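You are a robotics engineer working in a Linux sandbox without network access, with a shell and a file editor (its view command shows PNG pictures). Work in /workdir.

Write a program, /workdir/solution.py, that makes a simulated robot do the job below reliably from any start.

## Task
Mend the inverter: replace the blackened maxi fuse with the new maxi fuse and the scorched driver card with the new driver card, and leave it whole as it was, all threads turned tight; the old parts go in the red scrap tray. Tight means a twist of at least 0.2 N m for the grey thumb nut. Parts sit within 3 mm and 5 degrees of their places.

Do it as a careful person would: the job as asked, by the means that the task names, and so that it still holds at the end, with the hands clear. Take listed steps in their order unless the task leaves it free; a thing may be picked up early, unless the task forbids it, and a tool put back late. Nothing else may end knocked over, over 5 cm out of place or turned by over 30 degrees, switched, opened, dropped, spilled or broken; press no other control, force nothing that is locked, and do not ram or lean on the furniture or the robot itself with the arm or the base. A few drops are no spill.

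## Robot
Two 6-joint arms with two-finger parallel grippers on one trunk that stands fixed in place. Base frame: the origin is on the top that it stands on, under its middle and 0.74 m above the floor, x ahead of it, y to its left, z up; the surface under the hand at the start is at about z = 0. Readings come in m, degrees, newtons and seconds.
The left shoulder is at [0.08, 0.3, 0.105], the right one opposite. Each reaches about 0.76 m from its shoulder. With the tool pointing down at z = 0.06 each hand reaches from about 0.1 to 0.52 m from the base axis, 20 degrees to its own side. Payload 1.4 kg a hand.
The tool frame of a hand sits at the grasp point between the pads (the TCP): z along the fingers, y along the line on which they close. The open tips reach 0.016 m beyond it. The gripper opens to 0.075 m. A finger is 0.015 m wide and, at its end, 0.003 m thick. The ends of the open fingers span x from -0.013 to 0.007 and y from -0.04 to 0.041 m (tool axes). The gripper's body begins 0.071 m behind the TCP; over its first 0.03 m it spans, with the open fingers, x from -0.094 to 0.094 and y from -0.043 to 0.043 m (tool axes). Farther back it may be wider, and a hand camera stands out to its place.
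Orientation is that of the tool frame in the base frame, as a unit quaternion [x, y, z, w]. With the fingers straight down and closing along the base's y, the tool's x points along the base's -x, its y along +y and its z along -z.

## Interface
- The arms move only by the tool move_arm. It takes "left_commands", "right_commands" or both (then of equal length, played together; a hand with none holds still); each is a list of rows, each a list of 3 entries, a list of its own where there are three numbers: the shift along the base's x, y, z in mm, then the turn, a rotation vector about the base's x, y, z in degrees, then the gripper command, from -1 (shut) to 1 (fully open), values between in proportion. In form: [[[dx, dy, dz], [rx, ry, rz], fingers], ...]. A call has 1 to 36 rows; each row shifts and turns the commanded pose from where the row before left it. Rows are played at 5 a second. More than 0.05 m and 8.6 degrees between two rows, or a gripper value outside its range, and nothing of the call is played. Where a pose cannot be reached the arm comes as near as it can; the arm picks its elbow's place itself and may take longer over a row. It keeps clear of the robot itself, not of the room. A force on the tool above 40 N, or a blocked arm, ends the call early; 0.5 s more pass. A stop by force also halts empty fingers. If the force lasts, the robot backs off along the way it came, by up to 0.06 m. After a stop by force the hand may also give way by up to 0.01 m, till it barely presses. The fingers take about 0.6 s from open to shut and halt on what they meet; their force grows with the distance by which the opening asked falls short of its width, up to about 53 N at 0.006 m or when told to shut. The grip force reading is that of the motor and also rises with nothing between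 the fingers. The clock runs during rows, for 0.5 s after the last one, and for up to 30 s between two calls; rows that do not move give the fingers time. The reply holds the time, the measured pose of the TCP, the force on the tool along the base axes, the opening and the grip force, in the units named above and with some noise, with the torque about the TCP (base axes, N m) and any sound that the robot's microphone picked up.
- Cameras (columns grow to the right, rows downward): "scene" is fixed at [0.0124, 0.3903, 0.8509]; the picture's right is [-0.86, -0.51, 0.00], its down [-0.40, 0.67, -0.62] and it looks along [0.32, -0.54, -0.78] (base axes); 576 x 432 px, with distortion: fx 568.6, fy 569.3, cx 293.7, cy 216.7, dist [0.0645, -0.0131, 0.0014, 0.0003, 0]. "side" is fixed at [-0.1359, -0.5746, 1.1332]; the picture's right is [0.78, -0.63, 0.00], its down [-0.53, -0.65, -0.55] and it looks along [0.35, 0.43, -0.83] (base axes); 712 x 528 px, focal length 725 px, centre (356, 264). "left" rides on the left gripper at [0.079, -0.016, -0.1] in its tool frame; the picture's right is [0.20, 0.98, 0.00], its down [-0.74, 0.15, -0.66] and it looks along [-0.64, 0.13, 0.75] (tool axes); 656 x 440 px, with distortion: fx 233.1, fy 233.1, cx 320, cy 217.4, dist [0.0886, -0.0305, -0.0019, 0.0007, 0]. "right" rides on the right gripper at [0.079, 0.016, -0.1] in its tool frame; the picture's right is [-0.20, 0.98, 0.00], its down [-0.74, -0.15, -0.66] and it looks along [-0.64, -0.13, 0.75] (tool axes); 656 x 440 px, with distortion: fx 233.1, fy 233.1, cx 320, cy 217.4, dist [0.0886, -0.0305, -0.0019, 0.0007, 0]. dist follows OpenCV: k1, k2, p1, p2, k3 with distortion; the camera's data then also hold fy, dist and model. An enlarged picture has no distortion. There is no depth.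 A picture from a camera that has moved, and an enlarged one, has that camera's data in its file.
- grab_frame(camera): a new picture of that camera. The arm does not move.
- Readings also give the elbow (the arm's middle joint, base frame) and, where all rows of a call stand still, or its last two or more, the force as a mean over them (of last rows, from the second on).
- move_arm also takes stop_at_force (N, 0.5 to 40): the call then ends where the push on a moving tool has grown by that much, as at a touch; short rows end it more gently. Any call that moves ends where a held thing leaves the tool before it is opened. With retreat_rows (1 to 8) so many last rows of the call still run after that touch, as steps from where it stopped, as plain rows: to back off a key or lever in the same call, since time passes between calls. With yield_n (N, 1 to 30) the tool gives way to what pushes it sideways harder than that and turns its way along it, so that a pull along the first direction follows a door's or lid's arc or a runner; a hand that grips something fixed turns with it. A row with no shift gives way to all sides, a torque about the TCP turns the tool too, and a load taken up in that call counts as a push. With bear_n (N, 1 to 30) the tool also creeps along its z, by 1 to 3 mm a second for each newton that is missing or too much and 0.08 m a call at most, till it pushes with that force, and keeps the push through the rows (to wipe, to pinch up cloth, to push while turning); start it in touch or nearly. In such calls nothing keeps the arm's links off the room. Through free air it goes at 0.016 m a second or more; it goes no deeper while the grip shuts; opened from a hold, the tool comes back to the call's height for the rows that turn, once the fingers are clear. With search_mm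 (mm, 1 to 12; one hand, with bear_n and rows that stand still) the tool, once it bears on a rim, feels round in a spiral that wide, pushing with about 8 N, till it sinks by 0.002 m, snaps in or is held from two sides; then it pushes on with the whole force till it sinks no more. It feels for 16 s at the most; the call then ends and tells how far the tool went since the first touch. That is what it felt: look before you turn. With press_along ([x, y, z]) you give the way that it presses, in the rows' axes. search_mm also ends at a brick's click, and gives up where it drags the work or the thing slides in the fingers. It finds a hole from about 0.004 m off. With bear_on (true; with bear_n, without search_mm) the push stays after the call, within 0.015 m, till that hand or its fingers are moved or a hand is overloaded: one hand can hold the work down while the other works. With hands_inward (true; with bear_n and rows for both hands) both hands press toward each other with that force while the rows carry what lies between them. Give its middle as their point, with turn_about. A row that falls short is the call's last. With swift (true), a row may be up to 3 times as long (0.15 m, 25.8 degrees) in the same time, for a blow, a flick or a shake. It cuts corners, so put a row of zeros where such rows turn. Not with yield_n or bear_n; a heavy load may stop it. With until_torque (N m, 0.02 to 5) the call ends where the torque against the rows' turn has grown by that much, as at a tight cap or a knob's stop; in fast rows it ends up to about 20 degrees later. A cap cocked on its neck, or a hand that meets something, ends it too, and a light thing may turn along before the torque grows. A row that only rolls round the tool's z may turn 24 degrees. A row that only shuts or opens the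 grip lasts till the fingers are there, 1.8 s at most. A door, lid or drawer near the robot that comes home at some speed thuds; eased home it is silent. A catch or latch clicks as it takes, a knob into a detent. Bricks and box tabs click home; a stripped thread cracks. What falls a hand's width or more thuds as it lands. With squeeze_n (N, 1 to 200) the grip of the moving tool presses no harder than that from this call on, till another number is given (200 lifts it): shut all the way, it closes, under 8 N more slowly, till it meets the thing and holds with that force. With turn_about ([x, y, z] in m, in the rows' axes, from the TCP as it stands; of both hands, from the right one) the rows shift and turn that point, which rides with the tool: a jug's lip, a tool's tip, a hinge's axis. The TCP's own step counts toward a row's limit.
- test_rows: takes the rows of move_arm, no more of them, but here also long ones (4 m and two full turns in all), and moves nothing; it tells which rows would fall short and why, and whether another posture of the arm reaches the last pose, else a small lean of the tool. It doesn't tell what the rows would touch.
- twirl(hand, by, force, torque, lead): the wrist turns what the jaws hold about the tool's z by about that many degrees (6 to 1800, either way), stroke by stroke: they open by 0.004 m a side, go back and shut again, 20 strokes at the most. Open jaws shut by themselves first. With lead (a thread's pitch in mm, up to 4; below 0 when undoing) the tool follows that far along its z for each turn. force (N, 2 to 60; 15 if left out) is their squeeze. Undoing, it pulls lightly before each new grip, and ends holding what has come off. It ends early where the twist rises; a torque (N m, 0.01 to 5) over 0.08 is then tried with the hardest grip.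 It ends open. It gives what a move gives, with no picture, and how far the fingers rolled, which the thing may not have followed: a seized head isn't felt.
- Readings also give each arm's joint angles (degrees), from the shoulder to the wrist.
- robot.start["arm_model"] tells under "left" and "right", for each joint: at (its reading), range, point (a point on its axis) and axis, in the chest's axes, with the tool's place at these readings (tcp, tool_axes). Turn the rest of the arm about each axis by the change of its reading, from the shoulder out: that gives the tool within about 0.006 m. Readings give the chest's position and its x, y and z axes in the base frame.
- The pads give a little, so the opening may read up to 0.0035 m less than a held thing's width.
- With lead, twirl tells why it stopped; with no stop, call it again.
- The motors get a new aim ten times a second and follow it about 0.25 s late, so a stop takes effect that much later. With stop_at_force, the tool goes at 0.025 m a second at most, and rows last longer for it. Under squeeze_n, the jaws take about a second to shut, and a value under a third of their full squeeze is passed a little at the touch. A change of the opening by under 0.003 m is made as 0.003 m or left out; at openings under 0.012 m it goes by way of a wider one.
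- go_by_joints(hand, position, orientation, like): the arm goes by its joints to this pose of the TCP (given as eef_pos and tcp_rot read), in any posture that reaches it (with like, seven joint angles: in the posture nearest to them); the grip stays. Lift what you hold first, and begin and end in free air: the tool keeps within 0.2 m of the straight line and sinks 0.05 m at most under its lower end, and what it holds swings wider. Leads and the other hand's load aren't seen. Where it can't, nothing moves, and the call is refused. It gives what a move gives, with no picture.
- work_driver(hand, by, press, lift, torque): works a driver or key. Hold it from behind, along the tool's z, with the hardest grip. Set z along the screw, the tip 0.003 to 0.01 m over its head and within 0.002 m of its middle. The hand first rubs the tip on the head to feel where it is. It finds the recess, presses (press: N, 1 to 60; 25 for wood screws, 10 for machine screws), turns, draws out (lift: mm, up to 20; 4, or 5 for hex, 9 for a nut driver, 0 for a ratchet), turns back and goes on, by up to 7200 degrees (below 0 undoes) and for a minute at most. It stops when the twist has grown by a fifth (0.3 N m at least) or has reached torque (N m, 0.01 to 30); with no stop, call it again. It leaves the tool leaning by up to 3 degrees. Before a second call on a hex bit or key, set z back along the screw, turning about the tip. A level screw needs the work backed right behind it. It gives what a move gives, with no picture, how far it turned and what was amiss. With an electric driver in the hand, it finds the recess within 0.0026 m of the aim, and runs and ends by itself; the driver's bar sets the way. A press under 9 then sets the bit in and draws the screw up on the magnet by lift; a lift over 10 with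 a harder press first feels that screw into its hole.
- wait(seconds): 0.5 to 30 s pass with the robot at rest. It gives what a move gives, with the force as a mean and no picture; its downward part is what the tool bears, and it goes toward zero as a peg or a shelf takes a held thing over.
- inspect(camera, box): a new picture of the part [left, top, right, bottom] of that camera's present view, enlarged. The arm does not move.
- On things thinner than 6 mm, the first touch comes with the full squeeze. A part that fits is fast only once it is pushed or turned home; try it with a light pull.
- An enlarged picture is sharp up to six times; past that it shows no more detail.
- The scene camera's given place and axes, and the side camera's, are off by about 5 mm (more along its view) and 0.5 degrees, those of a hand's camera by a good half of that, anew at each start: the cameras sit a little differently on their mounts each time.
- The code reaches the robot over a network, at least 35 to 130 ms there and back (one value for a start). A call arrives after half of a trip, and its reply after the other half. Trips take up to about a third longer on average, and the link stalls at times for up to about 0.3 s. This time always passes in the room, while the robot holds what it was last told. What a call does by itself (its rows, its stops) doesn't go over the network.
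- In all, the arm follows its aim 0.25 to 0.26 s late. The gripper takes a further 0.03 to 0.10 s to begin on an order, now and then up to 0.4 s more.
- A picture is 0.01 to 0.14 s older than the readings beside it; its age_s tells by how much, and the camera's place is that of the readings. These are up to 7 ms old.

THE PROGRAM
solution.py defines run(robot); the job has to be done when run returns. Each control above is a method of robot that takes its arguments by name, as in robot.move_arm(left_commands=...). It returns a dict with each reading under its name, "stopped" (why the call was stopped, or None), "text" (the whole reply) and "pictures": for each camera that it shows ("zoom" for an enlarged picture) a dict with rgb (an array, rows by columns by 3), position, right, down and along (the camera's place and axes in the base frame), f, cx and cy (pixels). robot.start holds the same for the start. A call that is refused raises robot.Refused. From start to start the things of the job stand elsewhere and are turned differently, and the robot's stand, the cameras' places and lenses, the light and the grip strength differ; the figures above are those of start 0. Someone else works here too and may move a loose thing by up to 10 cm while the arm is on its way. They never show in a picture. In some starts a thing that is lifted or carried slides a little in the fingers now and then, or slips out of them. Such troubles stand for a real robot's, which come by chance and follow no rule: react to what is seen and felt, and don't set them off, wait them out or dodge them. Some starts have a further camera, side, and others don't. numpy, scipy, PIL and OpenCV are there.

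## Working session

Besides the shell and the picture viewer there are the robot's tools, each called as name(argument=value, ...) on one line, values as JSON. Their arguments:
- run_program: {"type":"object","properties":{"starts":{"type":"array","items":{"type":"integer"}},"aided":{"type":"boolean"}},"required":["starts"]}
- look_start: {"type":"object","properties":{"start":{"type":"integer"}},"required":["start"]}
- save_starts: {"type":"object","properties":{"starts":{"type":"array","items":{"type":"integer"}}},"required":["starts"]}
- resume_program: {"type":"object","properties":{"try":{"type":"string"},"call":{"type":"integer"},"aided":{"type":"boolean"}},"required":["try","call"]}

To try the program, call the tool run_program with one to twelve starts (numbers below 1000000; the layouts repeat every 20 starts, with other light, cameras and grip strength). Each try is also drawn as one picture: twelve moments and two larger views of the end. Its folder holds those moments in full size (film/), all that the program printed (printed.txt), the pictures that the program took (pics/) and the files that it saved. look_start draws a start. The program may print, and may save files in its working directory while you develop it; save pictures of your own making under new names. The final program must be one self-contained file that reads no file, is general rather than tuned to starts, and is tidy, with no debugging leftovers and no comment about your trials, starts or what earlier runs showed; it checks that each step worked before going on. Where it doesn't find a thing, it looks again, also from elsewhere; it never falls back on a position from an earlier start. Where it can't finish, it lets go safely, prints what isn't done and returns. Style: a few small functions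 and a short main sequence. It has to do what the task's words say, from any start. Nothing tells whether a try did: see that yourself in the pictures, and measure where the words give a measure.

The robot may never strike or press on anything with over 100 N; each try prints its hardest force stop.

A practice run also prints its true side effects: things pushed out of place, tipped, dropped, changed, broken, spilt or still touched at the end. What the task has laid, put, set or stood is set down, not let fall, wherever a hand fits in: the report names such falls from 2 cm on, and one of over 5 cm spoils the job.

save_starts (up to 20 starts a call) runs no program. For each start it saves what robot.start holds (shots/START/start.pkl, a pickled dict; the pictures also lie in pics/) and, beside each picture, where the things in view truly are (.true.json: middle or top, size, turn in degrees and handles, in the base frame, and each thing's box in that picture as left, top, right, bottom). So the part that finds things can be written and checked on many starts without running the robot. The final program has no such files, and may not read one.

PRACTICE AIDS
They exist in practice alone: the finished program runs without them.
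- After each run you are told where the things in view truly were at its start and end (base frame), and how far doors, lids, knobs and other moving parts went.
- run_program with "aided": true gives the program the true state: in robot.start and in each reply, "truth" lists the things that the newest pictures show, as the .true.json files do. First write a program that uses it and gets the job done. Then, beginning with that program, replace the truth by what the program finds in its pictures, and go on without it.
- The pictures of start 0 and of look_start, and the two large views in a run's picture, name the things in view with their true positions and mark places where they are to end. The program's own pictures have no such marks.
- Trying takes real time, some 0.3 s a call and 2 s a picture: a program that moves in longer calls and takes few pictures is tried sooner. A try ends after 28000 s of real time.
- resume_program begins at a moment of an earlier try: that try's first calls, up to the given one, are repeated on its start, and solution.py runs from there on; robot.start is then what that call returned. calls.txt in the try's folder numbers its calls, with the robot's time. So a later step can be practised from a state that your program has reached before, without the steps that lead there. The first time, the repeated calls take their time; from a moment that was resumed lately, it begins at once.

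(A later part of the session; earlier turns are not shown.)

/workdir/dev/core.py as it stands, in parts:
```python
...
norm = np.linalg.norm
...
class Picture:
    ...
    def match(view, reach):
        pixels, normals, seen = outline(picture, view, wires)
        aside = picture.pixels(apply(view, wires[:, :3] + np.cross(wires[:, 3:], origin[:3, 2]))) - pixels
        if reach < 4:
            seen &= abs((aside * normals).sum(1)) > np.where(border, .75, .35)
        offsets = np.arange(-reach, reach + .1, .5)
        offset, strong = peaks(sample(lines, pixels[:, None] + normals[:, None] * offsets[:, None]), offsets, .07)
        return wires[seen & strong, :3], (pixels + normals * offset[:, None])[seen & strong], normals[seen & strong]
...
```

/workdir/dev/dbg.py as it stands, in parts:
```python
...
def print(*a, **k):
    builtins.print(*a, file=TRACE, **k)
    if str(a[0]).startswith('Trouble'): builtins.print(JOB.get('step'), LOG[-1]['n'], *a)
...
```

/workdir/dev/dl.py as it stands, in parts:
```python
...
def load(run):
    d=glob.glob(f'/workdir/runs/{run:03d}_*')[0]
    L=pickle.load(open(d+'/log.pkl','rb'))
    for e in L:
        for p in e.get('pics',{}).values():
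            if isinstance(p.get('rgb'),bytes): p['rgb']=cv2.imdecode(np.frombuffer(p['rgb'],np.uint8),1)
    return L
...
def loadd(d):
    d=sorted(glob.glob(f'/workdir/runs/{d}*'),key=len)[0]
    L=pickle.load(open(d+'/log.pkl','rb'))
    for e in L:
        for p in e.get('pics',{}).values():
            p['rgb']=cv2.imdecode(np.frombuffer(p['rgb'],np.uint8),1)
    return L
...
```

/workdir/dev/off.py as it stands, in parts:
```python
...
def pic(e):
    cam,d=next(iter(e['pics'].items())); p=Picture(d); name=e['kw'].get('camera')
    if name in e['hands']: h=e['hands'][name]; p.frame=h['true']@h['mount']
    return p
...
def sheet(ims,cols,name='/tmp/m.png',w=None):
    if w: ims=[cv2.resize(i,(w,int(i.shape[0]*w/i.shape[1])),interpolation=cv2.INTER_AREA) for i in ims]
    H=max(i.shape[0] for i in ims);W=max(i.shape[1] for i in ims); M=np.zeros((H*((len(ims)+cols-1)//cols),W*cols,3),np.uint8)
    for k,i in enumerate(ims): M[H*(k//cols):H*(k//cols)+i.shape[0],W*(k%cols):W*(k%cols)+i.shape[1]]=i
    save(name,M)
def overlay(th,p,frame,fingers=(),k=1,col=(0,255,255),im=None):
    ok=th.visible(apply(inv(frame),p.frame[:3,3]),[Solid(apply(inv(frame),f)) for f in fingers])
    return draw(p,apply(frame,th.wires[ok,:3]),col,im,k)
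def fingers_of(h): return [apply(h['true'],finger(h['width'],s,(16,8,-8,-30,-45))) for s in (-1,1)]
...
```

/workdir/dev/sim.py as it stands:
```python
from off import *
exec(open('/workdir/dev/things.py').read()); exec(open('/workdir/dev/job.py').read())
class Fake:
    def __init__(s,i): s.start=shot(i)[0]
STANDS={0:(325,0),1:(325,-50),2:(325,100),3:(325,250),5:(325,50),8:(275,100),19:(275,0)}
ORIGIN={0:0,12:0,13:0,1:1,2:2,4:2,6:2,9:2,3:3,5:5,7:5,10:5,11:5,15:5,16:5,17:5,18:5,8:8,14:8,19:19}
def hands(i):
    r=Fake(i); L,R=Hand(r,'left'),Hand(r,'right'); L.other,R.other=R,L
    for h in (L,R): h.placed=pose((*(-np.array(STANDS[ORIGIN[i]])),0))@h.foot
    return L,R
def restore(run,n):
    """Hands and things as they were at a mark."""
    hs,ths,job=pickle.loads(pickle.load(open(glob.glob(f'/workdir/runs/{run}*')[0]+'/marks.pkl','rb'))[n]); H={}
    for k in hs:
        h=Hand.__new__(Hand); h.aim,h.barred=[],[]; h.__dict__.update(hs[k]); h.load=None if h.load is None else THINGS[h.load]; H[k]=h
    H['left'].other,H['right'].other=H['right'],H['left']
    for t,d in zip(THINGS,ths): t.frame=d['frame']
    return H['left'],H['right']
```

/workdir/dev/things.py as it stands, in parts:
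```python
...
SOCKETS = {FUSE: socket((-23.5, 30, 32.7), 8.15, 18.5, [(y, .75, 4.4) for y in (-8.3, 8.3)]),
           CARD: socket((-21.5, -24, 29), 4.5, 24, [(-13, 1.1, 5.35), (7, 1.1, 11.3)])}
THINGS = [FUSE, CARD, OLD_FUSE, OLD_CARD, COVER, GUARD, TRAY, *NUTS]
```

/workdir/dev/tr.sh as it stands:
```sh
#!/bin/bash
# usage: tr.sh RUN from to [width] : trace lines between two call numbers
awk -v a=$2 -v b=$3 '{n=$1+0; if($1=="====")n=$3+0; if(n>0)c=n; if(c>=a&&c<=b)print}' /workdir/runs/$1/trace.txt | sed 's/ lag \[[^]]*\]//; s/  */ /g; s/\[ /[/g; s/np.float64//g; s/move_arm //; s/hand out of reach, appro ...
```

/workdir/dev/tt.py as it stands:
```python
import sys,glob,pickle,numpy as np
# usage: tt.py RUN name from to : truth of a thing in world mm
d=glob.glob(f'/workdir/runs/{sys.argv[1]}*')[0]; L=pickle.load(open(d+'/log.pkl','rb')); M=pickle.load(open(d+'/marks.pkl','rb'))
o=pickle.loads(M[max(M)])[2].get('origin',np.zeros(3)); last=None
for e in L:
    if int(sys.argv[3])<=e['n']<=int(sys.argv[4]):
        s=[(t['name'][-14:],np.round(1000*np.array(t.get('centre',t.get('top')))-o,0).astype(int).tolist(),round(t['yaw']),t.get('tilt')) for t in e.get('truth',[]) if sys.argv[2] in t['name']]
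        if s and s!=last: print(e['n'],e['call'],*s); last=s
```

```bash
cd /workdir && export PYTHONPATH=$PYTHONPATH:/workdir/dev && cat > /tmp/b.py <<'EOF'
import sys,glob,pickle,numpy as np,re
np.set_printoptions(precision=1,suppress=True,linewidth=200)
for d in sorted(glob.glob('/workdir/runs/029_*')):
    L=pickle.load(open(d+'/log.pkl','rb')); M=pickle.load(open(d+'/marks.pkl','rb')); E={e['n']:e for e in L}
    o=pickle.loads(M[max(M)])[2].get('origin',np.zeros(3))
    for l in open(d+'/trace.txt'):
        m=re.match(r'(\d+) push \[0\. 0\. 6\.\] (\w)',l)
        if m:
            n=int(m[1]); h={'l':'left','r':'right'}[m[2]]
            if n+1 not in E: continue
            P=[E[k]['hands'][h]['true'][:3,3] for k in (n,n+1,n+2)]  # hands logged before read
            def nut(e):
                c=[(1000*np.array(t.get('centre',t.get('top')))-o,t.get('tilt')) for t in e.get('truth',[]) if 'nut' in t['name']]
                return min(c,key=lambda c:np.linalg.norm(c[0]-P[1])) if c else (np.zeros(3),0)
            ch=[t.get('tilt') for t in E[n]['truth'] if 'chassis' in t['name']]
            a,b=nut(E[n-1]),nut(E[n])
            if np.linalg.norm(b[0]-P[1])<25: print(d[-2:],n,h[0],'hand z %.1f rise %.1f'%(P[0][2],P[1][2]-P[0][2]),'nut',a[0],'->',b[0],'chassis',ch,'F',E[n-1][h+'_wrist_force'][2],E[n][h+'_wrist_force'][2])
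EOF
python3 /tmp/b.py | cut -c1-130
```

```text
40 94 l hand z 104.8 rise 0.6 nut [-52.  86.  94.] -> [-52.  86.  94.] chassis [0] F -0.1 -6.3
40 101 l hand z 105.5 rise 8.4 nut [-52.  86.  94.] -> [-50.  84. 103.] chassis [0] F -0.4 -2.2
40 180 l hand z 104.9 rise 1.0 nut [52. 86. 94.] -> [52. 86. 94.] chassis [0] F 0.1 -3.8
40 189 l hand z 105.3 rise 0.5 nut [52. 86. 94.] -> [52. 86. 94.] chassis [0] F -0.7 -5.6
40 202 l hand z 105.4 rise 7.7 nut [52. 86. 94.] -> [ 53.  86. 102.] chassis [0] F 0.5 -3.0
40 265 r hand z 105.6 rise 0.6 nut [-52. -86.  94.] -> [-52. -86.  94.] chassis [0] F 0.1 -10.7
40 273 r hand z 106.0 rise 9.6 nut [-52. -86.  94.] -> [-48. -83. 104.] chassis [0] F 0.0 -3.2
40 355 r hand z 104.7 rise 1.2 nut [ 52. -87.  93.] -> [ 51. -87.  95.] chassis [0] F 0.2 -8.3
40 363 r hand z 106.2 rise 0.8 nut [ 52. -87.  94.] -> [ 52. -87.  94.] chassis [0] F -0.2 -9.9
40 371 r hand z 111.7 rise 12.2 nut [ 55. -87. 100.] -> [ 60. -85. 112.] chassis [0] F -2.7 -3.0
41 100 l hand z 105.1 rise 1.1 nut [-51.  87.  94.] -> [-51.  87.  94.] chassis [0] F 0.5 -6.3
41 106 l hand z 104.6 rise 8.5 nut [-51.  87.  94.] -> [-50.  84. 102.] chassis [0] F -0.6 -3.2
41 175 l hand z 104.9 rise 2.2 nut [52. 87. 94.] -> [52. 87. 94.] chassis [0] F 0.8 -4.9
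41 181 l hand z 106.2 rise 9.9 nut [52. 86. 95.] -> [ 53.  87. 104.] chassis [0] F 0.2 -3.1
41 252 r hand z 103.9 rise 0.6 nut [-52. -86.  94.] -> [-52. -86.  94.] chassis [0] F 0.3 -6.1
41 260 r hand z 105.2 rise 7.8 nut [-52. -86.  95.] -> [-50. -84. 102.] chassis [0] F -2.3 -3.3
41 320 r hand z 104.2 rise 1.1 nut [ 51. -87.  94.] -> [ 51. -87.  94.] chassis [0] F -0.4 -6.5
41 327 r hand z 105.0 rise 8.9 nut [ 51. -87.  94.] -> [ 53. -86. 103.] chassis [0] F 0.2 -4.2
42 98 l hand z 103.6 rise 1.1 nut [-52.  87.  94.] -> [-52.  87.  94.] chassis [0] F 1.3 -5.5
42 106 l hand z 105.7 rise 7.5 nut [-51.  87.  94.] -> [-50.  85. 101.] chassis [0] F -0.3 -3.8
42 168 l hand z 104.6 rise 1.5 nut [52. 87. 94.] -> [52. 87. 94.] chassis [0] F 0.1 -6.4
42 175 l hand z 103.5 rise 8.2 nut [52. 86. 94.] -> [ 52.  86. 101.] chassis [0] F -0.6 -3.2
42 235 l hand z 105.1 rise 0.9 nut [-52. -86.  94.] -> [-52. -86.  94.] chassis [0] F -0.4 -7.9
42 241 l hand z 105.3 rise 10.1 nut [-51. -86.  94.] -> [-51. -89. 104.] chassis [0] F -0.7 -3.5
42 332 l hand z 105.6 rise 1.5 nut [ 52. -86.  94.] -> [ 52. -86.  94.] chassis [0] F -0.1 -5.6
42 340 l hand z 105.7 rise 10.2 nut [ 53. -87.  94.] -> [ 53. -88. 104.] chassis [0] F 0.3 -2.4
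42 925 l hand z 110.4 rise 1.1 nut [-51.  87.  94.] -> [-51.  87.  94.] chassis [0] F 1.6 -7.3
42 1017 l hand z 104.2 rise 1.7 nut [51. 87. 94.] -> [51. 87. 94.] chassis [0] F 2.6 -7.3
42 1124 l hand z 103.4 rise 1.0 nut [-51. -86.  94.] -> [-51. -86.  94.] chassis [0] F 1.1 -7.2
42 1230 l hand z 107.3 rise 1.5 nut [ 52. -86.  94.] -> [ 52. -86.  94.] chassis [0] F 2.9 -10.9
43 101 l hand z 105.0 rise 1.4 nut [-52.  86.  94.] -> [-52.  86.  94.] chassis [0] F -0.1 -6.0
43 108 l hand z 105.5 rise 6.3 nut [-52.  87.  94.] -> [-52.  86. 100.] chassis [0] F 0.4 -4.0
43 174 l hand z 106.1 rise 1.8 nut [52. 87. 94.] -> [52. 87. 94.] chassis [0] F 0.7 -5.5
43 181 l hand z 106.9 rise 7.6 nut [52. 87. 94.] -> [ 52.  87. 101.] chassis [0] F -0.3 -3.5
43 242 l hand z 105.3 rise 1.7 nut [-52. -87.  94.] -> [-52. -87.  94.] chassis [0] F 0.3 -5.2
43 249 l hand z 106.0 rise 7.7 nut [-51. -86.  95.] -> [-51. -88. 102.] chassis [0] F 0.0 -4.1
43 314 l hand z 105.1 rise 2.2 nut [ 51. -87.  94.] -> [ 51. -87.  94.] chassis [0] F 0.4 -3.7
43 321 l hand z 106.3 rise 7.5 nut [ 52. -86.  94.] -> [ 52. -88. 101.] chassis [0] F 0.3 -3.6
48 105 l hand z 105.3 rise 0.5 nut [-52.  86.  94.] -> [-52.  86.  94.] chassis [0] F -1.5 -4.3
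48 113 l hand z 106.0 rise 3.5 nut [-51.  87.  94.] -> [-51.  86.  98.] chassis [0] F -0.3 -3.3
48 122 l hand z 106.2 rise 6.4 nut [-52.  87.  94.] -> [-50.  86. 101.] chassis [0] F 0.5 -2.8
48 211 l hand z 105.3 rise 0.5 nut [52. 87. 94.] -> [52. 87. 94.] chassis [0] F 1.3 -5.6
48 219 l hand z 105.5 rise 5.5 nut [52. 87. 94.] -> [ 53.  87. 100.] chassis [0] F -0.1 -3.7
48 322 l hand z 104.8 rise 0.8 nut [-52. -86.  94.] -> [-52. -86.  94.] chassis [0] F -0.2 -2.3
48 332 l hand z 105.6 rise 1.8 nut [-51. -86.  94.] -> [-52. -87.  96.] chassis [0] F 0.3 -1.1
48 340 l hand z 105.0 rise 6.7 nut [-51. -86.  94.] -> [-51. -86. 101.] chassis [0] F 0.3 1.2
48 437 l hand z 103.5 rise 1.0 nut [ 51. -86.  94.] -> [ 51. -86.  94.] chassis [0] F -0.6 -0.5
48 447 l hand z 107.1 rise 1.9 nut [ 55. -87.  97.] -> [ 56. -87.  99.] chassis [0] F -3.1 -3.3
49 99 l hand z 105.7 rise 0.7 nut [-52.  87.  94.] -> [-52.  87.  94.] chassis [0] F 0.2 -7.8
49 107 l hand z 106.0 rise 8.2 nut [-52.  87.  94.] -> [-52.  87. 102.] chassis [0] F 0.8 -3.4
49 177 l hand z 105.0 rise 1.1 nut [51. 87. 94.] -> [51. 87. 94.] chassis [0] F 0.3 -6.8
49 185 l hand z 106.4 rise 7.7 nut [51. 87. 94.] -> [ 52.  89. 102.] chassis [0] F 0.5 -2.4
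49 261 l hand z 105.9 rise 1.3 nut [-52. -86.  94.] -> [-51. -86.  94.] chassis [0] F 0.3 -6.5
49 269 l hand z 106.0 rise 8.0 nut [-51. -86.  95.] -> [-50. -86. 102.] chassis [0] F 0.0 -3.1
49 357 l hand z 104.6 rise 5.4 nut [ 51. -86.  93.] -> [ 51. -84.  98.] chassis [1] F -0.5 -14.2
50 127 l hand z 103.2 rise 0.6 nut [-52.  86.  94.] -> [-52.  86.  94.] chassis [0] F -0.2 -6.2
50 135 l hand z 105.0 rise 6.2 nut [-52.  86.  95.] -> [-51.  84. 100.] chassis [0] F 0.0 -2.1
50 201 l hand z 105.0 rise 1.1 nut [52. 86. 94.] -> [52. 86. 94.] chassis [0] F 0.3 -8.1
50 207 l hand z 106.5 rise 11.6 nut [52. 86. 95.] -> [ 55.  85. 106.] chassis [0] F -0.3 -2.7
50 281 r hand z 104.3 rise 0.6 nut [-52. -87.  94.] -> [-52. -87.  94.] chassis [0] F -0.4 -6.3
50 289 r hand z 105.7 rise 7.8 nut [-52. -86.  94.] -> [-49. -85. 102.] chassis [0] F 0.1 -3.2
50 363 r hand z 104.1 rise 0.7 nut [ 51. -87.  93.] -> [ 51. -87.  93.] chassis [0] F 0.3 -4.9
50 371 r hand z 105.0 rise 0.7 nut [ 51. -87.  94.] -> [ 51. -87.  94.] chassis [0] F -0.5 -2.8
50 379 r hand z 106.6 rise 10.2 nut [ 51. -87.  95.] -> [ 54. -84. 106.] chassis [0] F 0.7 -2.6
50 818 l hand z 104.7 rise 0.7 nut [-51.  86.  94.] -> [-51.  86.  94.] chassis [0] F 2.2 -9.6
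50 959 l hand z 107.6 rise 1.3 nut [51. 87. 94.] -> [51. 87. 94.] chassis [0] F 1.9 -7.1
```

```bash
cd /workdir && export PYTHONPATH=$PYTHONPATH:/workdir/dev && cat > dev/jumps.py <<'EOF'
import sys,glob,pickle,numpy as np,re
# usage: jumps.py RUN : things that moved with no hand near, or moved in the hand
np.set_printoptions(precision=0,suppress=True,linewidth=200)
for d in sorted(glob.glob(f'/workdir/runs/{sys.argv[1]}*')):
    L=pickle.load(open(d+'/log.pkl','rb')); M=pickle.load(open(d+'/marks.pkl','rb'))
    o=pickle.loads(M[max(M)])[2].get('origin',np.zeros(3)); prev=None; out=[]
    step=lambda n:max([(k,pickle.loads(b)[2].get('step')) for k,b in M.items() if k<=n] or [(0,0)])[1]
    for e,nx in zip(L,L[1:]):
        if not e.get('truth') or len(e['hands'])<2: continue
        now=[(t['name'],1000*np.array(t.get('centre',t.get('top')))-o,t['yaw'],t.get('tilt')) for t in e['truth']]
        H={k:(h['true'],h['width']) for k,h in nx['hands'].items()}
        if prev:
            P,H0=prev
            for name,p,yaw,tilt in now:
                c=[x for x in P if x[0]==name]
                if not c or len(c)<sum(x[0]==name for x in now): continue
                _,q,y0,t0=min(c,key=lambda x:np.linalg.norm(x[1]-p))
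                if np.linalg.norm(p-q)<3: continue
                k=min(H,key=lambda k:np.linalg.norm(H0[k][0][:3,3]-q)); d0=np.linalg.norm(H0[k][0][:3,3]-q); d1=np.linalg.norm(H[k][0][:3,3]-p)
                a,b=H0[k][0][:3,:3].T@(q-H0[k][0][:3,3]),H[k][0][:3,:3].T@(p-H[k][0][:3,3])
                if d0>55: out.append(f'  {e["n"]} s{step(e["n"])} MOVED {name[-12:]} {q} -> {p} yaw {y0:.0f}->{yaw:.0f} tilt {tilt} (hand {d0:.0f} {d1:.0f})')
                elif np.linalg.norm(a-b)>float(sys.argv[2] if len(sys.argv)>2 else 6): out.append(f'  {e["n"]} s{step(e["n"])} inhand {name[-12:]} {a} -> {b} at {p} tilt {tilt} w {H0[k][1]:.0f}->{H[k][1]:.0f}')
        prev=(now,H)
    print(d[14:]); print('\n'.join(out[:int(sys.argv[3]) if len(sys.argv)>3 else 12]))
EOF
python3 dev/jumps.py 029 6 12 | cut -c1-170
```

```text
029_start40
  105 s2 MOVED ey thumb nut [51. 87. 88.] -> [117.  85. 129.] yaw -90->-110 tilt 0 (hand 112 11)
  106 s2 MOVED ey thumb nut [51. 87. 88.] -> [117.  85.  31.] yaw -90->-110 tilt 0 (hand 82 11)
  207 s3 MOVED ey thumb nut [116.  84.  17.] -> [115.  30.  32.] yaw -112->15 tilt 0 (hand 134 11)
  277 s4 MOVED ey thumb nut [ 51. -87.  88.] -> [121. -83. 131.] yaw -90->-156 tilt 0 (hand 107 10)
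  278 s4 MOVED ey thumb nut [ 51. -87.  88.] -> [118. -82.  30.] yaw -90->-156 tilt 1 (hand 84 10)
  376 s5 MOVED ey thumb nut [119. -82.  17.] -> [119. -27.  35.] yaw -157->-105 tilt 0 (hand 136 12)
  489 s8 inhand ed maxi fuse [ 1.  2. 21.] -> [ 2.  5. 27.] at [  91. -211.   23.] tilt 52 w 8->26
  490 s8 inhand ed maxi fuse [ 2.  5. 27.] -> [ 43.  62. 114.] at [  90. -229.   17.] tilt 90 w 26->26
  620 s10 inhand  driver card [13. -1. 22.] -> [66. 31. 96.] at [  48. -179.   16.] tilt 80 w 29->29
  772 s14 MOVED ey thumb nut [116.  28.  17.] -> [163.  51.  17.] yaw 16->-122 tilt 0 (hand 139 74)
029_start41
  110 s2 MOVED ey thumb nut [52. 87. 88.] -> [118.  86. 130.] yaw -90->-102 tilt 0 (hand 113 8)
  111 s2 MOVED ey thumb nut [52. 87. 88.] -> [118.  83.  29.] yaw -90->-102 tilt 1 (hand 81 9)
  186 s3 MOVED ey thumb nut [118.  84.  17.] -> [117.  30.  32.] yaw -101->-121 tilt 1 (hand 134 11)
  264 s4 MOVED ey thumb nut [ 51. -87.  88.] -> [115. -86. 127.] yaw -90->-156 tilt 1 (hand 109 10)
  265 s4 MOVED ey thumb nut [ 51. -87.  88.] -> [120. -84.  36.] yaw -90->-156 tilt 1 (hand 79 10)
  332 s5 MOVED ey thumb nut [117. -86.  17.] -> [117. -32.  25.] yaw -156->-121 tilt 1 (hand 133 11)
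029_start42
  110 s2 MOVED ey thumb nut [51. 87. 88.] -> [118.  87. 127.] yaw -90->-102 tilt 1 (hand 110 10)
  111 s2 MOVED ey thumb nut [51. 87. 88.] -> [123.  85.  36.] yaw -90->-102 tilt 1 (hand 79 12)
  180 s3 MOVED ey thumb nut [116.  83.  17.] -> [149. 111.  36.] yaw -103->-112 tilt 0 (hand 126 10)
  245 s4 MOVED ey thumb nut [ 51. -86.  88.] -> [ 148. -108.  104.] yaw -90->-116 tilt 6 (hand 116 29)
  246 s4 inhand ey thumb nut [15.  1. 25.] -> [ 3.  1. 13.] at [ 150. -111.   32.] tilt 2 w 25->25
  344 s5 inhand ey thumb nut [-1. -1. 12.] -> [14.  1. 22.] at [155. -60. 115.] tilt 2 w 25->25
  345 s5 MOVED ey thumb nut [ 151. -112.   17.] -> [146. -56.  24.] yaw -115->-172 tilt 2 (hand 133 13)
  432 s8 inhand ed maxi fuse [ 2.  1. 19.] -> [ 9.  7. 27.] at [  72. -188.  122.] tilt 13 w 8->8
  433 s8 inhand ed maxi fuse [ 9.  7. 27.] -> [ 3. -1. 18.] at [  56. -153.  119.] tilt 29 w 8->8
  441 s8 inhand ed maxi fuse [ 4.  1. 22.] -> [ 43.  42. 107.] at [  47. -151.   17.] tilt 90 w 26->26
  586 s10 inhand  driver card [10.  1. 23.] -> [64. 37. 95.] at [  58. -209.   16.] tilt 80 w 29->29
  1105 s16 inhand ey thumb nut [ 5. -1. 12.] -> [21. -1. 20.] at [ 156. -112.  122.] tilt 9 w 25->25
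029_start43
  112 s2 MOVED ey thumb nut [51. 87. 88.] -> [116. 113. 126.] yaw -90->-134 tilt 1 (hand 114 13)
  186 s3 MOVED ey thumb nut [117. 112.  17.] -> [152.  58.  35.] yaw -135->-147 tilt 1 (hand 137 14)
  253 s4 MOVED ey thumb nut [ 51. -87.  88.] -> [ 123. -256.  104.] yaw -90->-144 tilt 2 (hand 116 38)
  254 s4 inhand ey thumb nut [21.  2. 32.] -> [ 1.  2. 15.] at [ 118. -251.   23.] tilt 1 w 25->25
  325 s5 MOVED ey thumb nut [153.  57.  17.] -> [147.   0. 126.] yaw -145->-119 tilt 0 (hand 214 12)
  326 s5 MOVED ey thumb nut [153.  57.  17.] -> [150.   1.  34.] yaw -145->-120 tilt 1 (hand 134 13)
  422 s8 inhand ed maxi fuse [ 2. -1. 18.] -> [ 1.  5. 31.] at [  21. -163.   17.] tilt 90 w 8->26
  517 s9 MOVED  driver card [-22. -24.  41.] -> [-20. -24.  45.] yaw -90->-90 tilt 3 (hand 59 61)
  521 s9 MOVED  driver card [-22. -25.  43.] -> [-20. -26.  49.] yaw -89->-89 tilt 6 (hand 61 62)
  526 s9 MOVED  driver card [-20. -26.  50.] -> [-22. -25.  46.] yaw -89->-89 tilt 4 (hand 63 61)
  527 s9 MOVED  driver card [-22. -25.  46.] -> [-23. -25.  43.] yaw -89->-89 tilt 2 (hand 61 60)
  534 s9 MOVED  driver card [-23. -25.  43.] -> [-20. -25.  49.] yaw -89->-89 tilt 6 (hand 59 62)
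029_start44

029_start48
  126 s2 MOVED ey thumb nut [51. 87. 88.] -> [117.  88. 125.] yaw -90->98 tilt 0 (hand 113 12)
  127 s2 MOVED ey thumb nut [51. 87. 88.] -> [120.  86.  33.] yaw -90->98 tilt 0 (hand 78 12)
  224 s3 MOVED ey thumb nut [122.  82.  17.] -> [117.  30.  29.] yaw 98->-144 tilt 1 (hand 128 12)
  345 s4 MOVED ey thumb nut [ 51. -86.  88.] -> [ 120. -106.  121.] yaw -90->124 tilt 0 (hand 116 12)
  346 s4 MOVED ey thumb nut [ 51. -86.  88.] -> [ 118. -108.   28.] yaw -90->124 tilt 0 (hand 81 12)
  352 s4 inhand ey thumb nut [-1.  1. 11.] -> [ 0.  1. 19.] at [ 117. -109.   17.] tilt 0 w 25->43
  449 s5 inhand ey thumb nut [ 0. -2. 10.] -> [ -5. -14.  25.] at [ 71. -84.  83.] tilt 95 w 25->44
  450 s5 MOVED ey thumb nut [ 117. -109.   17.] -> [ 94. -93.  22.] yaw 124->-89 tilt 136 (hand 112 92)
029_start49
  111 s2 MOVED ey thumb nut [51. 87. 88.] -> [114.  88. 126.] yaw -90->-109 tilt 0 (hand 116 13)
  112 s2 MOVED ey thumb nut [51. 87. 88.] -> [117.  86.  32.] yaw -90->-109 tilt 1 (hand 79 14)
  190 s3 MOVED ey thumb nut [116.  84.  17.] -> [149. 113.  35.] yaw -109->-116 tilt 0 (hand 130 12)
  273 s4 MOVED ey thumb nut [ 51. -86.  88.] -> [ 121. -107.  127.] yaw -90->-98 tilt 9 (hand 114 14)
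  274 s4 MOVED ey thumb nut [ 51. -86.  88.] -> [ 121. -108.   35.] yaw -90->-98 tilt 1 (hand 85 13)
  362 s5 MOVED verter guard [-1.  3. 72.] -> [52.  1. 94.] yaw -90->-47 tilt 19 (hand 109 105)
  362 s5 MOVED verter cover [-1.  2. 70.] -> [53.  1. 92.] yaw -90->-47 tilt 19 (hand 109 105)
  362 s5 MOVED rter chassis [-1.  8. 51.] -> [53.  1. 71.] yaw -90->-47 tilt 19 (hand 122 119)
  363 s5 MOVED verter guard [52.  1. 94.] -> [79.  6. 78.] yaw -47->-36 tilt 8 (hand 105 97)
  363 s5 MOVED verter cover [53.  1. 92.] -> [79.  5. 76.] yaw -47->-36 tilt 8 (hand 105 98)
  363 s5 MOVED rter chassis [53.  1. 71.] -> [72.  7. 57.] yaw -47->-36 tilt 8 (hand 119 110)
  375 s6 MOVED verter guard [79.  6. 78.] -> [68.  3. 76.] yaw -36->-36 tilt 5 (hand 94 110)
029_start50
  139 s2 MOVED ey thumb nut [51. 87. 88.] -> [116.  86. 127.] yaw -90->-104 tilt 0 (hand 111 11)
  140 s2 MOVED ey thumb nut [51. 87. 88.] -> [119.  85.  35.] yaw -90->-104 tilt 0 (hand 81 11)
  212 s3 MOVED ey thumb nut [120.  83.  17.] -> [118.  29.  30.] yaw -103->-128 tilt 0 (hand 134 13)
  293 s4 MOVED ey thumb nut [ 51. -87.  88.] -> [118. -87. 125.] yaw -90->-174 tilt 6 (hand 109 13)
  294 s4 MOVED ey thumb nut [ 51. -87.  88.] -> [116. -86.  32.] yaw -90->-175 tilt 0 (hand 80 13)
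  384 s5 MOVED ey thumb nut [120. -83.  17.] -> [116. -29.  36.] yaw -175->-152 tilt 1 (hand 138 12)
  387 s5 inhand ey thumb nut [ 2. -1. 12.] -> [-14.  -0.  -3.] at [124. -23.  42.] tilt 2 w 25->25
  388 s5 inhand ey thumb nut [-14.  -0.  -3.] -> [ 6. -1. 12.] at [115. -31.  37.] tilt 2 w 25->25
  485 s8 inhand ed maxi fuse [ 2.  1. 19.] -> [ 7.  6. 32.] at [  92. -171.   17.] tilt 90 w 8->26
  657 s10 inhand  driver card [12.  2. 21.] -> [66. 36. 96.] at [  39. -225.   16.] tilt 80 w 29->29
  941 s15 MOVED ey thumb nut [-52.  87.  88.] -> [ 54.  83. 124.] yaw -148->-128 tilt 0 (hand 210 16)
```

```bash
cd /workdir && export PYTHONPATH=$PYTHONPATH:/workdir/dev && python3 dev/tt.py 029_start42 nut 755 915 | sed "s/('grey thumb nut', //g" | cut -c1-200 | head -8;  dev/tr.sh 029_start42 758 800 170 | head -36; echo ....; dev/tr.sh 029_start42 838 850 170; echo ....; dev/tr.sh 029_start42 895 912 170
```

```text
755 move_arm [116, 83, 17], -103, 0) [152, 111, 17], -112, 0) [151, -112, 17], -115, 0) [152, -57, 17], -171, 0)
912 move_arm [116, 82, 17], -102, 0) [152, 111, 17], -112, 0) [151, -112, 17], -115, 0) [152, -57, 17], -171, 0)
913 move_arm [118, 81, 119], -102, 0) [152, 111, 17], -112, 0) [151, -112, 17], -115, 0) [152, -57, 17], -171, 0)
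914 move_arm [-49, 84, 124], -127, 0) [152, 111, 17], -112, 0) [151, -112, 17], -115, 0) [152, -57, 17], -171, 0)
915 move_arm [-49, 83, 112], -128, 1) [152, 111, 17], -112, 0) [151, -112, 17], -115, 0) [152, -57, 17], -171, 0)
758 glide l p[5. -3.2 151.9] e[5.2 -3.9 3.9][-1.3 -1.6 -0.2] F [-4. 3.1 -4.1] w 33.7 0.0
==== mark 758 step 14 screw a nut on t=1108
chose gap 5.7 cost 0.0 44 yaw -15 pitch 15 [112.1 84.6 27.7] (25.8,)
760 travel l p[111.5 84.8 60.2] e[-0.6 0.2 2.5][-0.1 -0.5 0.1] F [-0.2 0.9 2.1] w 43.7 0.3
761 fix l 131 [-0.4 0.7 0.7 -0.1 -0.1 -0.1]
762 seen nut 0.07 [114.3 83.9 26.1 0. 1. -15.1] change [0.2 -0.1 1.1] [0.2 1. 0.2]
chose gap 20.0 cost 7.0 75 yaw -115 pitch 0 [114.1 84. 120. ] 
765 travel l p[113.6 83.4 118.2] e[-0.5 -0.6 -1.8][-0. 0.3 -0.3] F [6.5 -4.1 2.2] w 74.7 0.0
766 fix l 202 [0.2 0.1 0.9 0.2 -0.2 0.2]
767 seen nut 0.36 [116.6 85. 28.5 -1.3 -4.1 -76.7] change [2.7 0.7 8.5] [-1.3 -4.1 -76.7]
chose gap 20.0 cost 4.9 75 yaw 2 pitch 0 [60.2 82.2 121.5] 
771 travel l p[60.1 82. 120.3] e[-0.1 -0.2 -1.2][0.3 0.3 0.2] F [6.7 -3.5 3.1] w 74.7 0.1
772 fix l 256 [-0.3 -0.6 1.1 0.1 -0.3 -0. ]
773 seen nut 0.43 [114.5 83.3 28.5 -2.1 -1.2 -82.6] change [54.3 0.9 7. ] [-2.1 -1.2 -82.6]
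chose gap 20.0 cost 7.1 75 yaw -116 pitch 0 [114.5 83.1 123.5] 
776 travel l p[114. 82.6 121.8] e[-0.5 -0.5 -1.7][-0. 0.3 -0.3] F [3.3 -2.5 2.2] w 74.7 0.1
777 fix l 194 [0.7 0.2 0.3 0.1 -0.1 0.1]
778 seen nut 0.39 [117.2 84.6 28.5 -0.3 0.4 -86.3] change [2.7 1.5 5. ] [-0.3 0.4 -86.3]
chose gap 20.0 cost 6.0 75 yaw -111 pitch 0 [152.3 111.3 91.5] 
781 travel l p[151.3 112.1 86.8] e[-1. 0.8 -4.7][0.2 0.5 0.3] F [5.3 -0.3 2.2] w 74.7 0.0
782 fix l 179 [0.4 -0.6 0.4 0.1 -0.1 -0. ]
783 seen nut 0.30 [152.8 112.1 28.5 3.5 3.5 -84.6] change [0.5 1.2 7. ] [3.5 3.5 -84.6]
chose gap 19.7 cost 4.9 75 yaw 2 pitch 2 [63.3 -71.7 121.5] 
786 travel l p[67.3 -74.8 123.5] e[4. -3.1 2. ][-1.1 -1.1 0.2] F [-0.4 0.9 0.9] w 74.7 0.1
787 fix l 212 [-1.8 0.8 0.6 0. -0.3 0.1]
788 seen nut 0.16 [80.1 -84.1 28.5 -0.5 0.7 -88.6] change [16.7 -12.4 7. ] [-0.5 0.7 -88.6]
chose gap 20.0 cost 4.3 75 yaw -18 pitch 3 [80. -84.1 93.5] 
791 travel l p[84.7 -88.5 96.1] e[4.7 -4.5 2.6][-1.2 -1.5 -0.4] F [-9.9 7.4 -4.7] w 74.7 0.1
792 fix l 130 [0.6 0.8 0.6 -0. -0. 0.1]
793 seen nut 0.13 [82.1 -92.7 28.5 -1.2 -0.5 -82.9] change [2. -8.8 5. ] [-1.2 -0.5 -82.9]
chose gap 20.0 cost 6.4 75 yaw -2 pitch 0 [-44.3 97.9 158. ] 
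795 travel l p[-48.9 99.3 159.8] e[-4.5 1.4 1.8][0.4 1.3 0.1] F [4.2 -2.6 2.2] w 74.7 0.0
796 fix l 242 [0.4 -1. 0.2 0.2 -0.1 -0.1]
797 seen nut 0.17 [-60.6 88.1 28.5 2.2 3.2 -74.9] change [-16.3 -9.5 7. ] [2.2 3.2 -74.9]
chose gap 20.0 cost 4.9 75 yaw -146 pitch -5 [175.3 -252. 91.5] 
799 travel l p[174.8 -253.2 97.1] e[-0.5 -1.1 5.6][-0.7 -0.3 -0.2] F [-9.1 9.8 -3.7] w 74.7 0.0
....
838 seen nut 0.02 [-41.2 -391.6 25.6 -0.2 -0.9 -88. ] change [10.3 -65.8 2.1] [-0.2 -0.9 -88. ]
chose gap 20.0 cost 4.7 75 yaw 9 pitch 6 [-41.2 -391.7 90.6] 
841 travel l p[-41.8 -386.9 78.7] e[-0.7 4.8 -12. ][2.3 1. 0.3] F [4.5 -8.6 0.2] w 74.5 0.1
842 fix l 122 [1.3 -0.1 1.1 -0.2 0.2 -0.1]
843 seen nut 0.11 [-29.9 -356.2 28.5 0.6 -0.9 -83.8] change [11.4 35.5 7.9] [0.6 -0.9 -83.8]
chose gap 20.0 cost 6.1 75 yaw 3 pitch 0 [-60. 200. 150.] 
845 !! stopped in row 6 (left hand): the arm was blocked (hand on the other arm); the commanded pose is now the measured one
846 REFUSED go_by_joints it found no way there; nothing moved
Trouble: the left arm was stopped on its way.
848 REFUSED go_by_joints it found no way there; nothing moved
849 glide l p[-36.7 -365.3 128.2] e[2.3 7.7 -9.8][2. -0.2 0.6] F [-2.6 6.3 -6.2] w 74.5 0.1
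chose gap 5.7 cost 0.0 44 yaw -15 pitch 15 [112.1 84.6 27.7] (25.8,)
....
895 seen nut 0.19 [120. 84.1 21.7 4.1 2.7 -85.5] change [3. 0. -6.8] [-0.9 0.2 -0.4]
chose gap 20.0 cost 7.1 75 yaw -115 pitch 0 [117.1 84.5 123.5] 
898 travel l p[117.7 83.3 126.7] e[0.7 -1.2 3.2][0.1 0.5 -0.3] F [5.5 -1.9 2.7] w 74.5 0.1
899 fix l 188 [0.6 0.2 1. 0.1 -0.1 0.2]
900 seen nut 0.43 [116.9 83.9 28.5 4.6 2.8 -87.1] change [-0. -0.2 5. ] [4.6 2.8 -87.1]
Trouble: the nut does not stay in its place.
903 glide l p[119.7 83.3 137.8] e[1.8 -0.5 -0.2][-0.4 -0.9 -0. ] F [-6.7 2.9 -1.8] w 74.5 0.1
chose gap 6.0 cost 0.5 44 yaw -0 pitch 15 [114.9 83.9 31.2] (25.8,)
905 travel l p[113.8 83.4 58.8] e[-1. -0.5 -2.4][0.2 0.3 0.1] F [2.4 -0.4 1.9] w 44.5 0.0
906 fix l 177 [-0.3 -0. -0.3 0. 0.1 -0.1]
907 seen nut 0.31 [111.8 82.7 28.2 2.5 1.4 -87. ] change [-5.2 -1.3 -0.3] [-2.3 0.4 0.2]
908 glide l p[109.4 84.6 46.3] e[-0.2 2.1 -2.6][0.2 0.6 0.1] F [6.5 -2.3 0.3] w 44.5 0.1
910 settle True l p[110.3 82.5 48.9] e[0.7 -0.1 -0.1][0.1 0.1 0. ] F [2.8 0.2 -0.6] w 44.5 0.1
911 glide l p[110.3 82.2 33.3] e[0.6 -0.4 2.4][-0.1 -0.2 0.1] F [0.9 1.7 3.5] w 44.5 0.0
912 jaws 0 l p[109.9 82.1 32.8] F [-1.3 1.9 3.9] w 24.5 58.1
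==== mark 912 start_thread t=1288
```

```bash
cd /workdir && export PYTHONPATH=$PYTHONPATH:/workdir/dev && cat > /tmp/c.py <<'EOF'
from sim import *
ims=[]
for run,want in (('029_start42',(762,767,773,907,995,1094)),('029_start40',(774,779)),('029_start50',(798,909,1060)),('029_start49',(111,))):
  for e in loadd(run):
    if e['call']=='inspect' and 'seen' in e and any(abs(e['n']-w)<=1 for w in want):
        p=pic(e); im=p.rgb.astype(np.uint8)
        th=(THINGS+list(SOCKETS.values()))[e['seen'][0]]; p.frame=e['seen'][2]; h=e['hands'][e['kw']['camera']]
        im=overlay(th,p,e['seen'][1],fingers_of(h))
        cv2.putText(im,f"{run[-2:]} {e['n']} {e['seen'][3]:.2f}",(5,30),0,1,(255,255,0),2); ims.append(im)
sheet(ims[:12],3,w=500)
EOF
python3 /tmp/c.py
```

```text
(no output)
```

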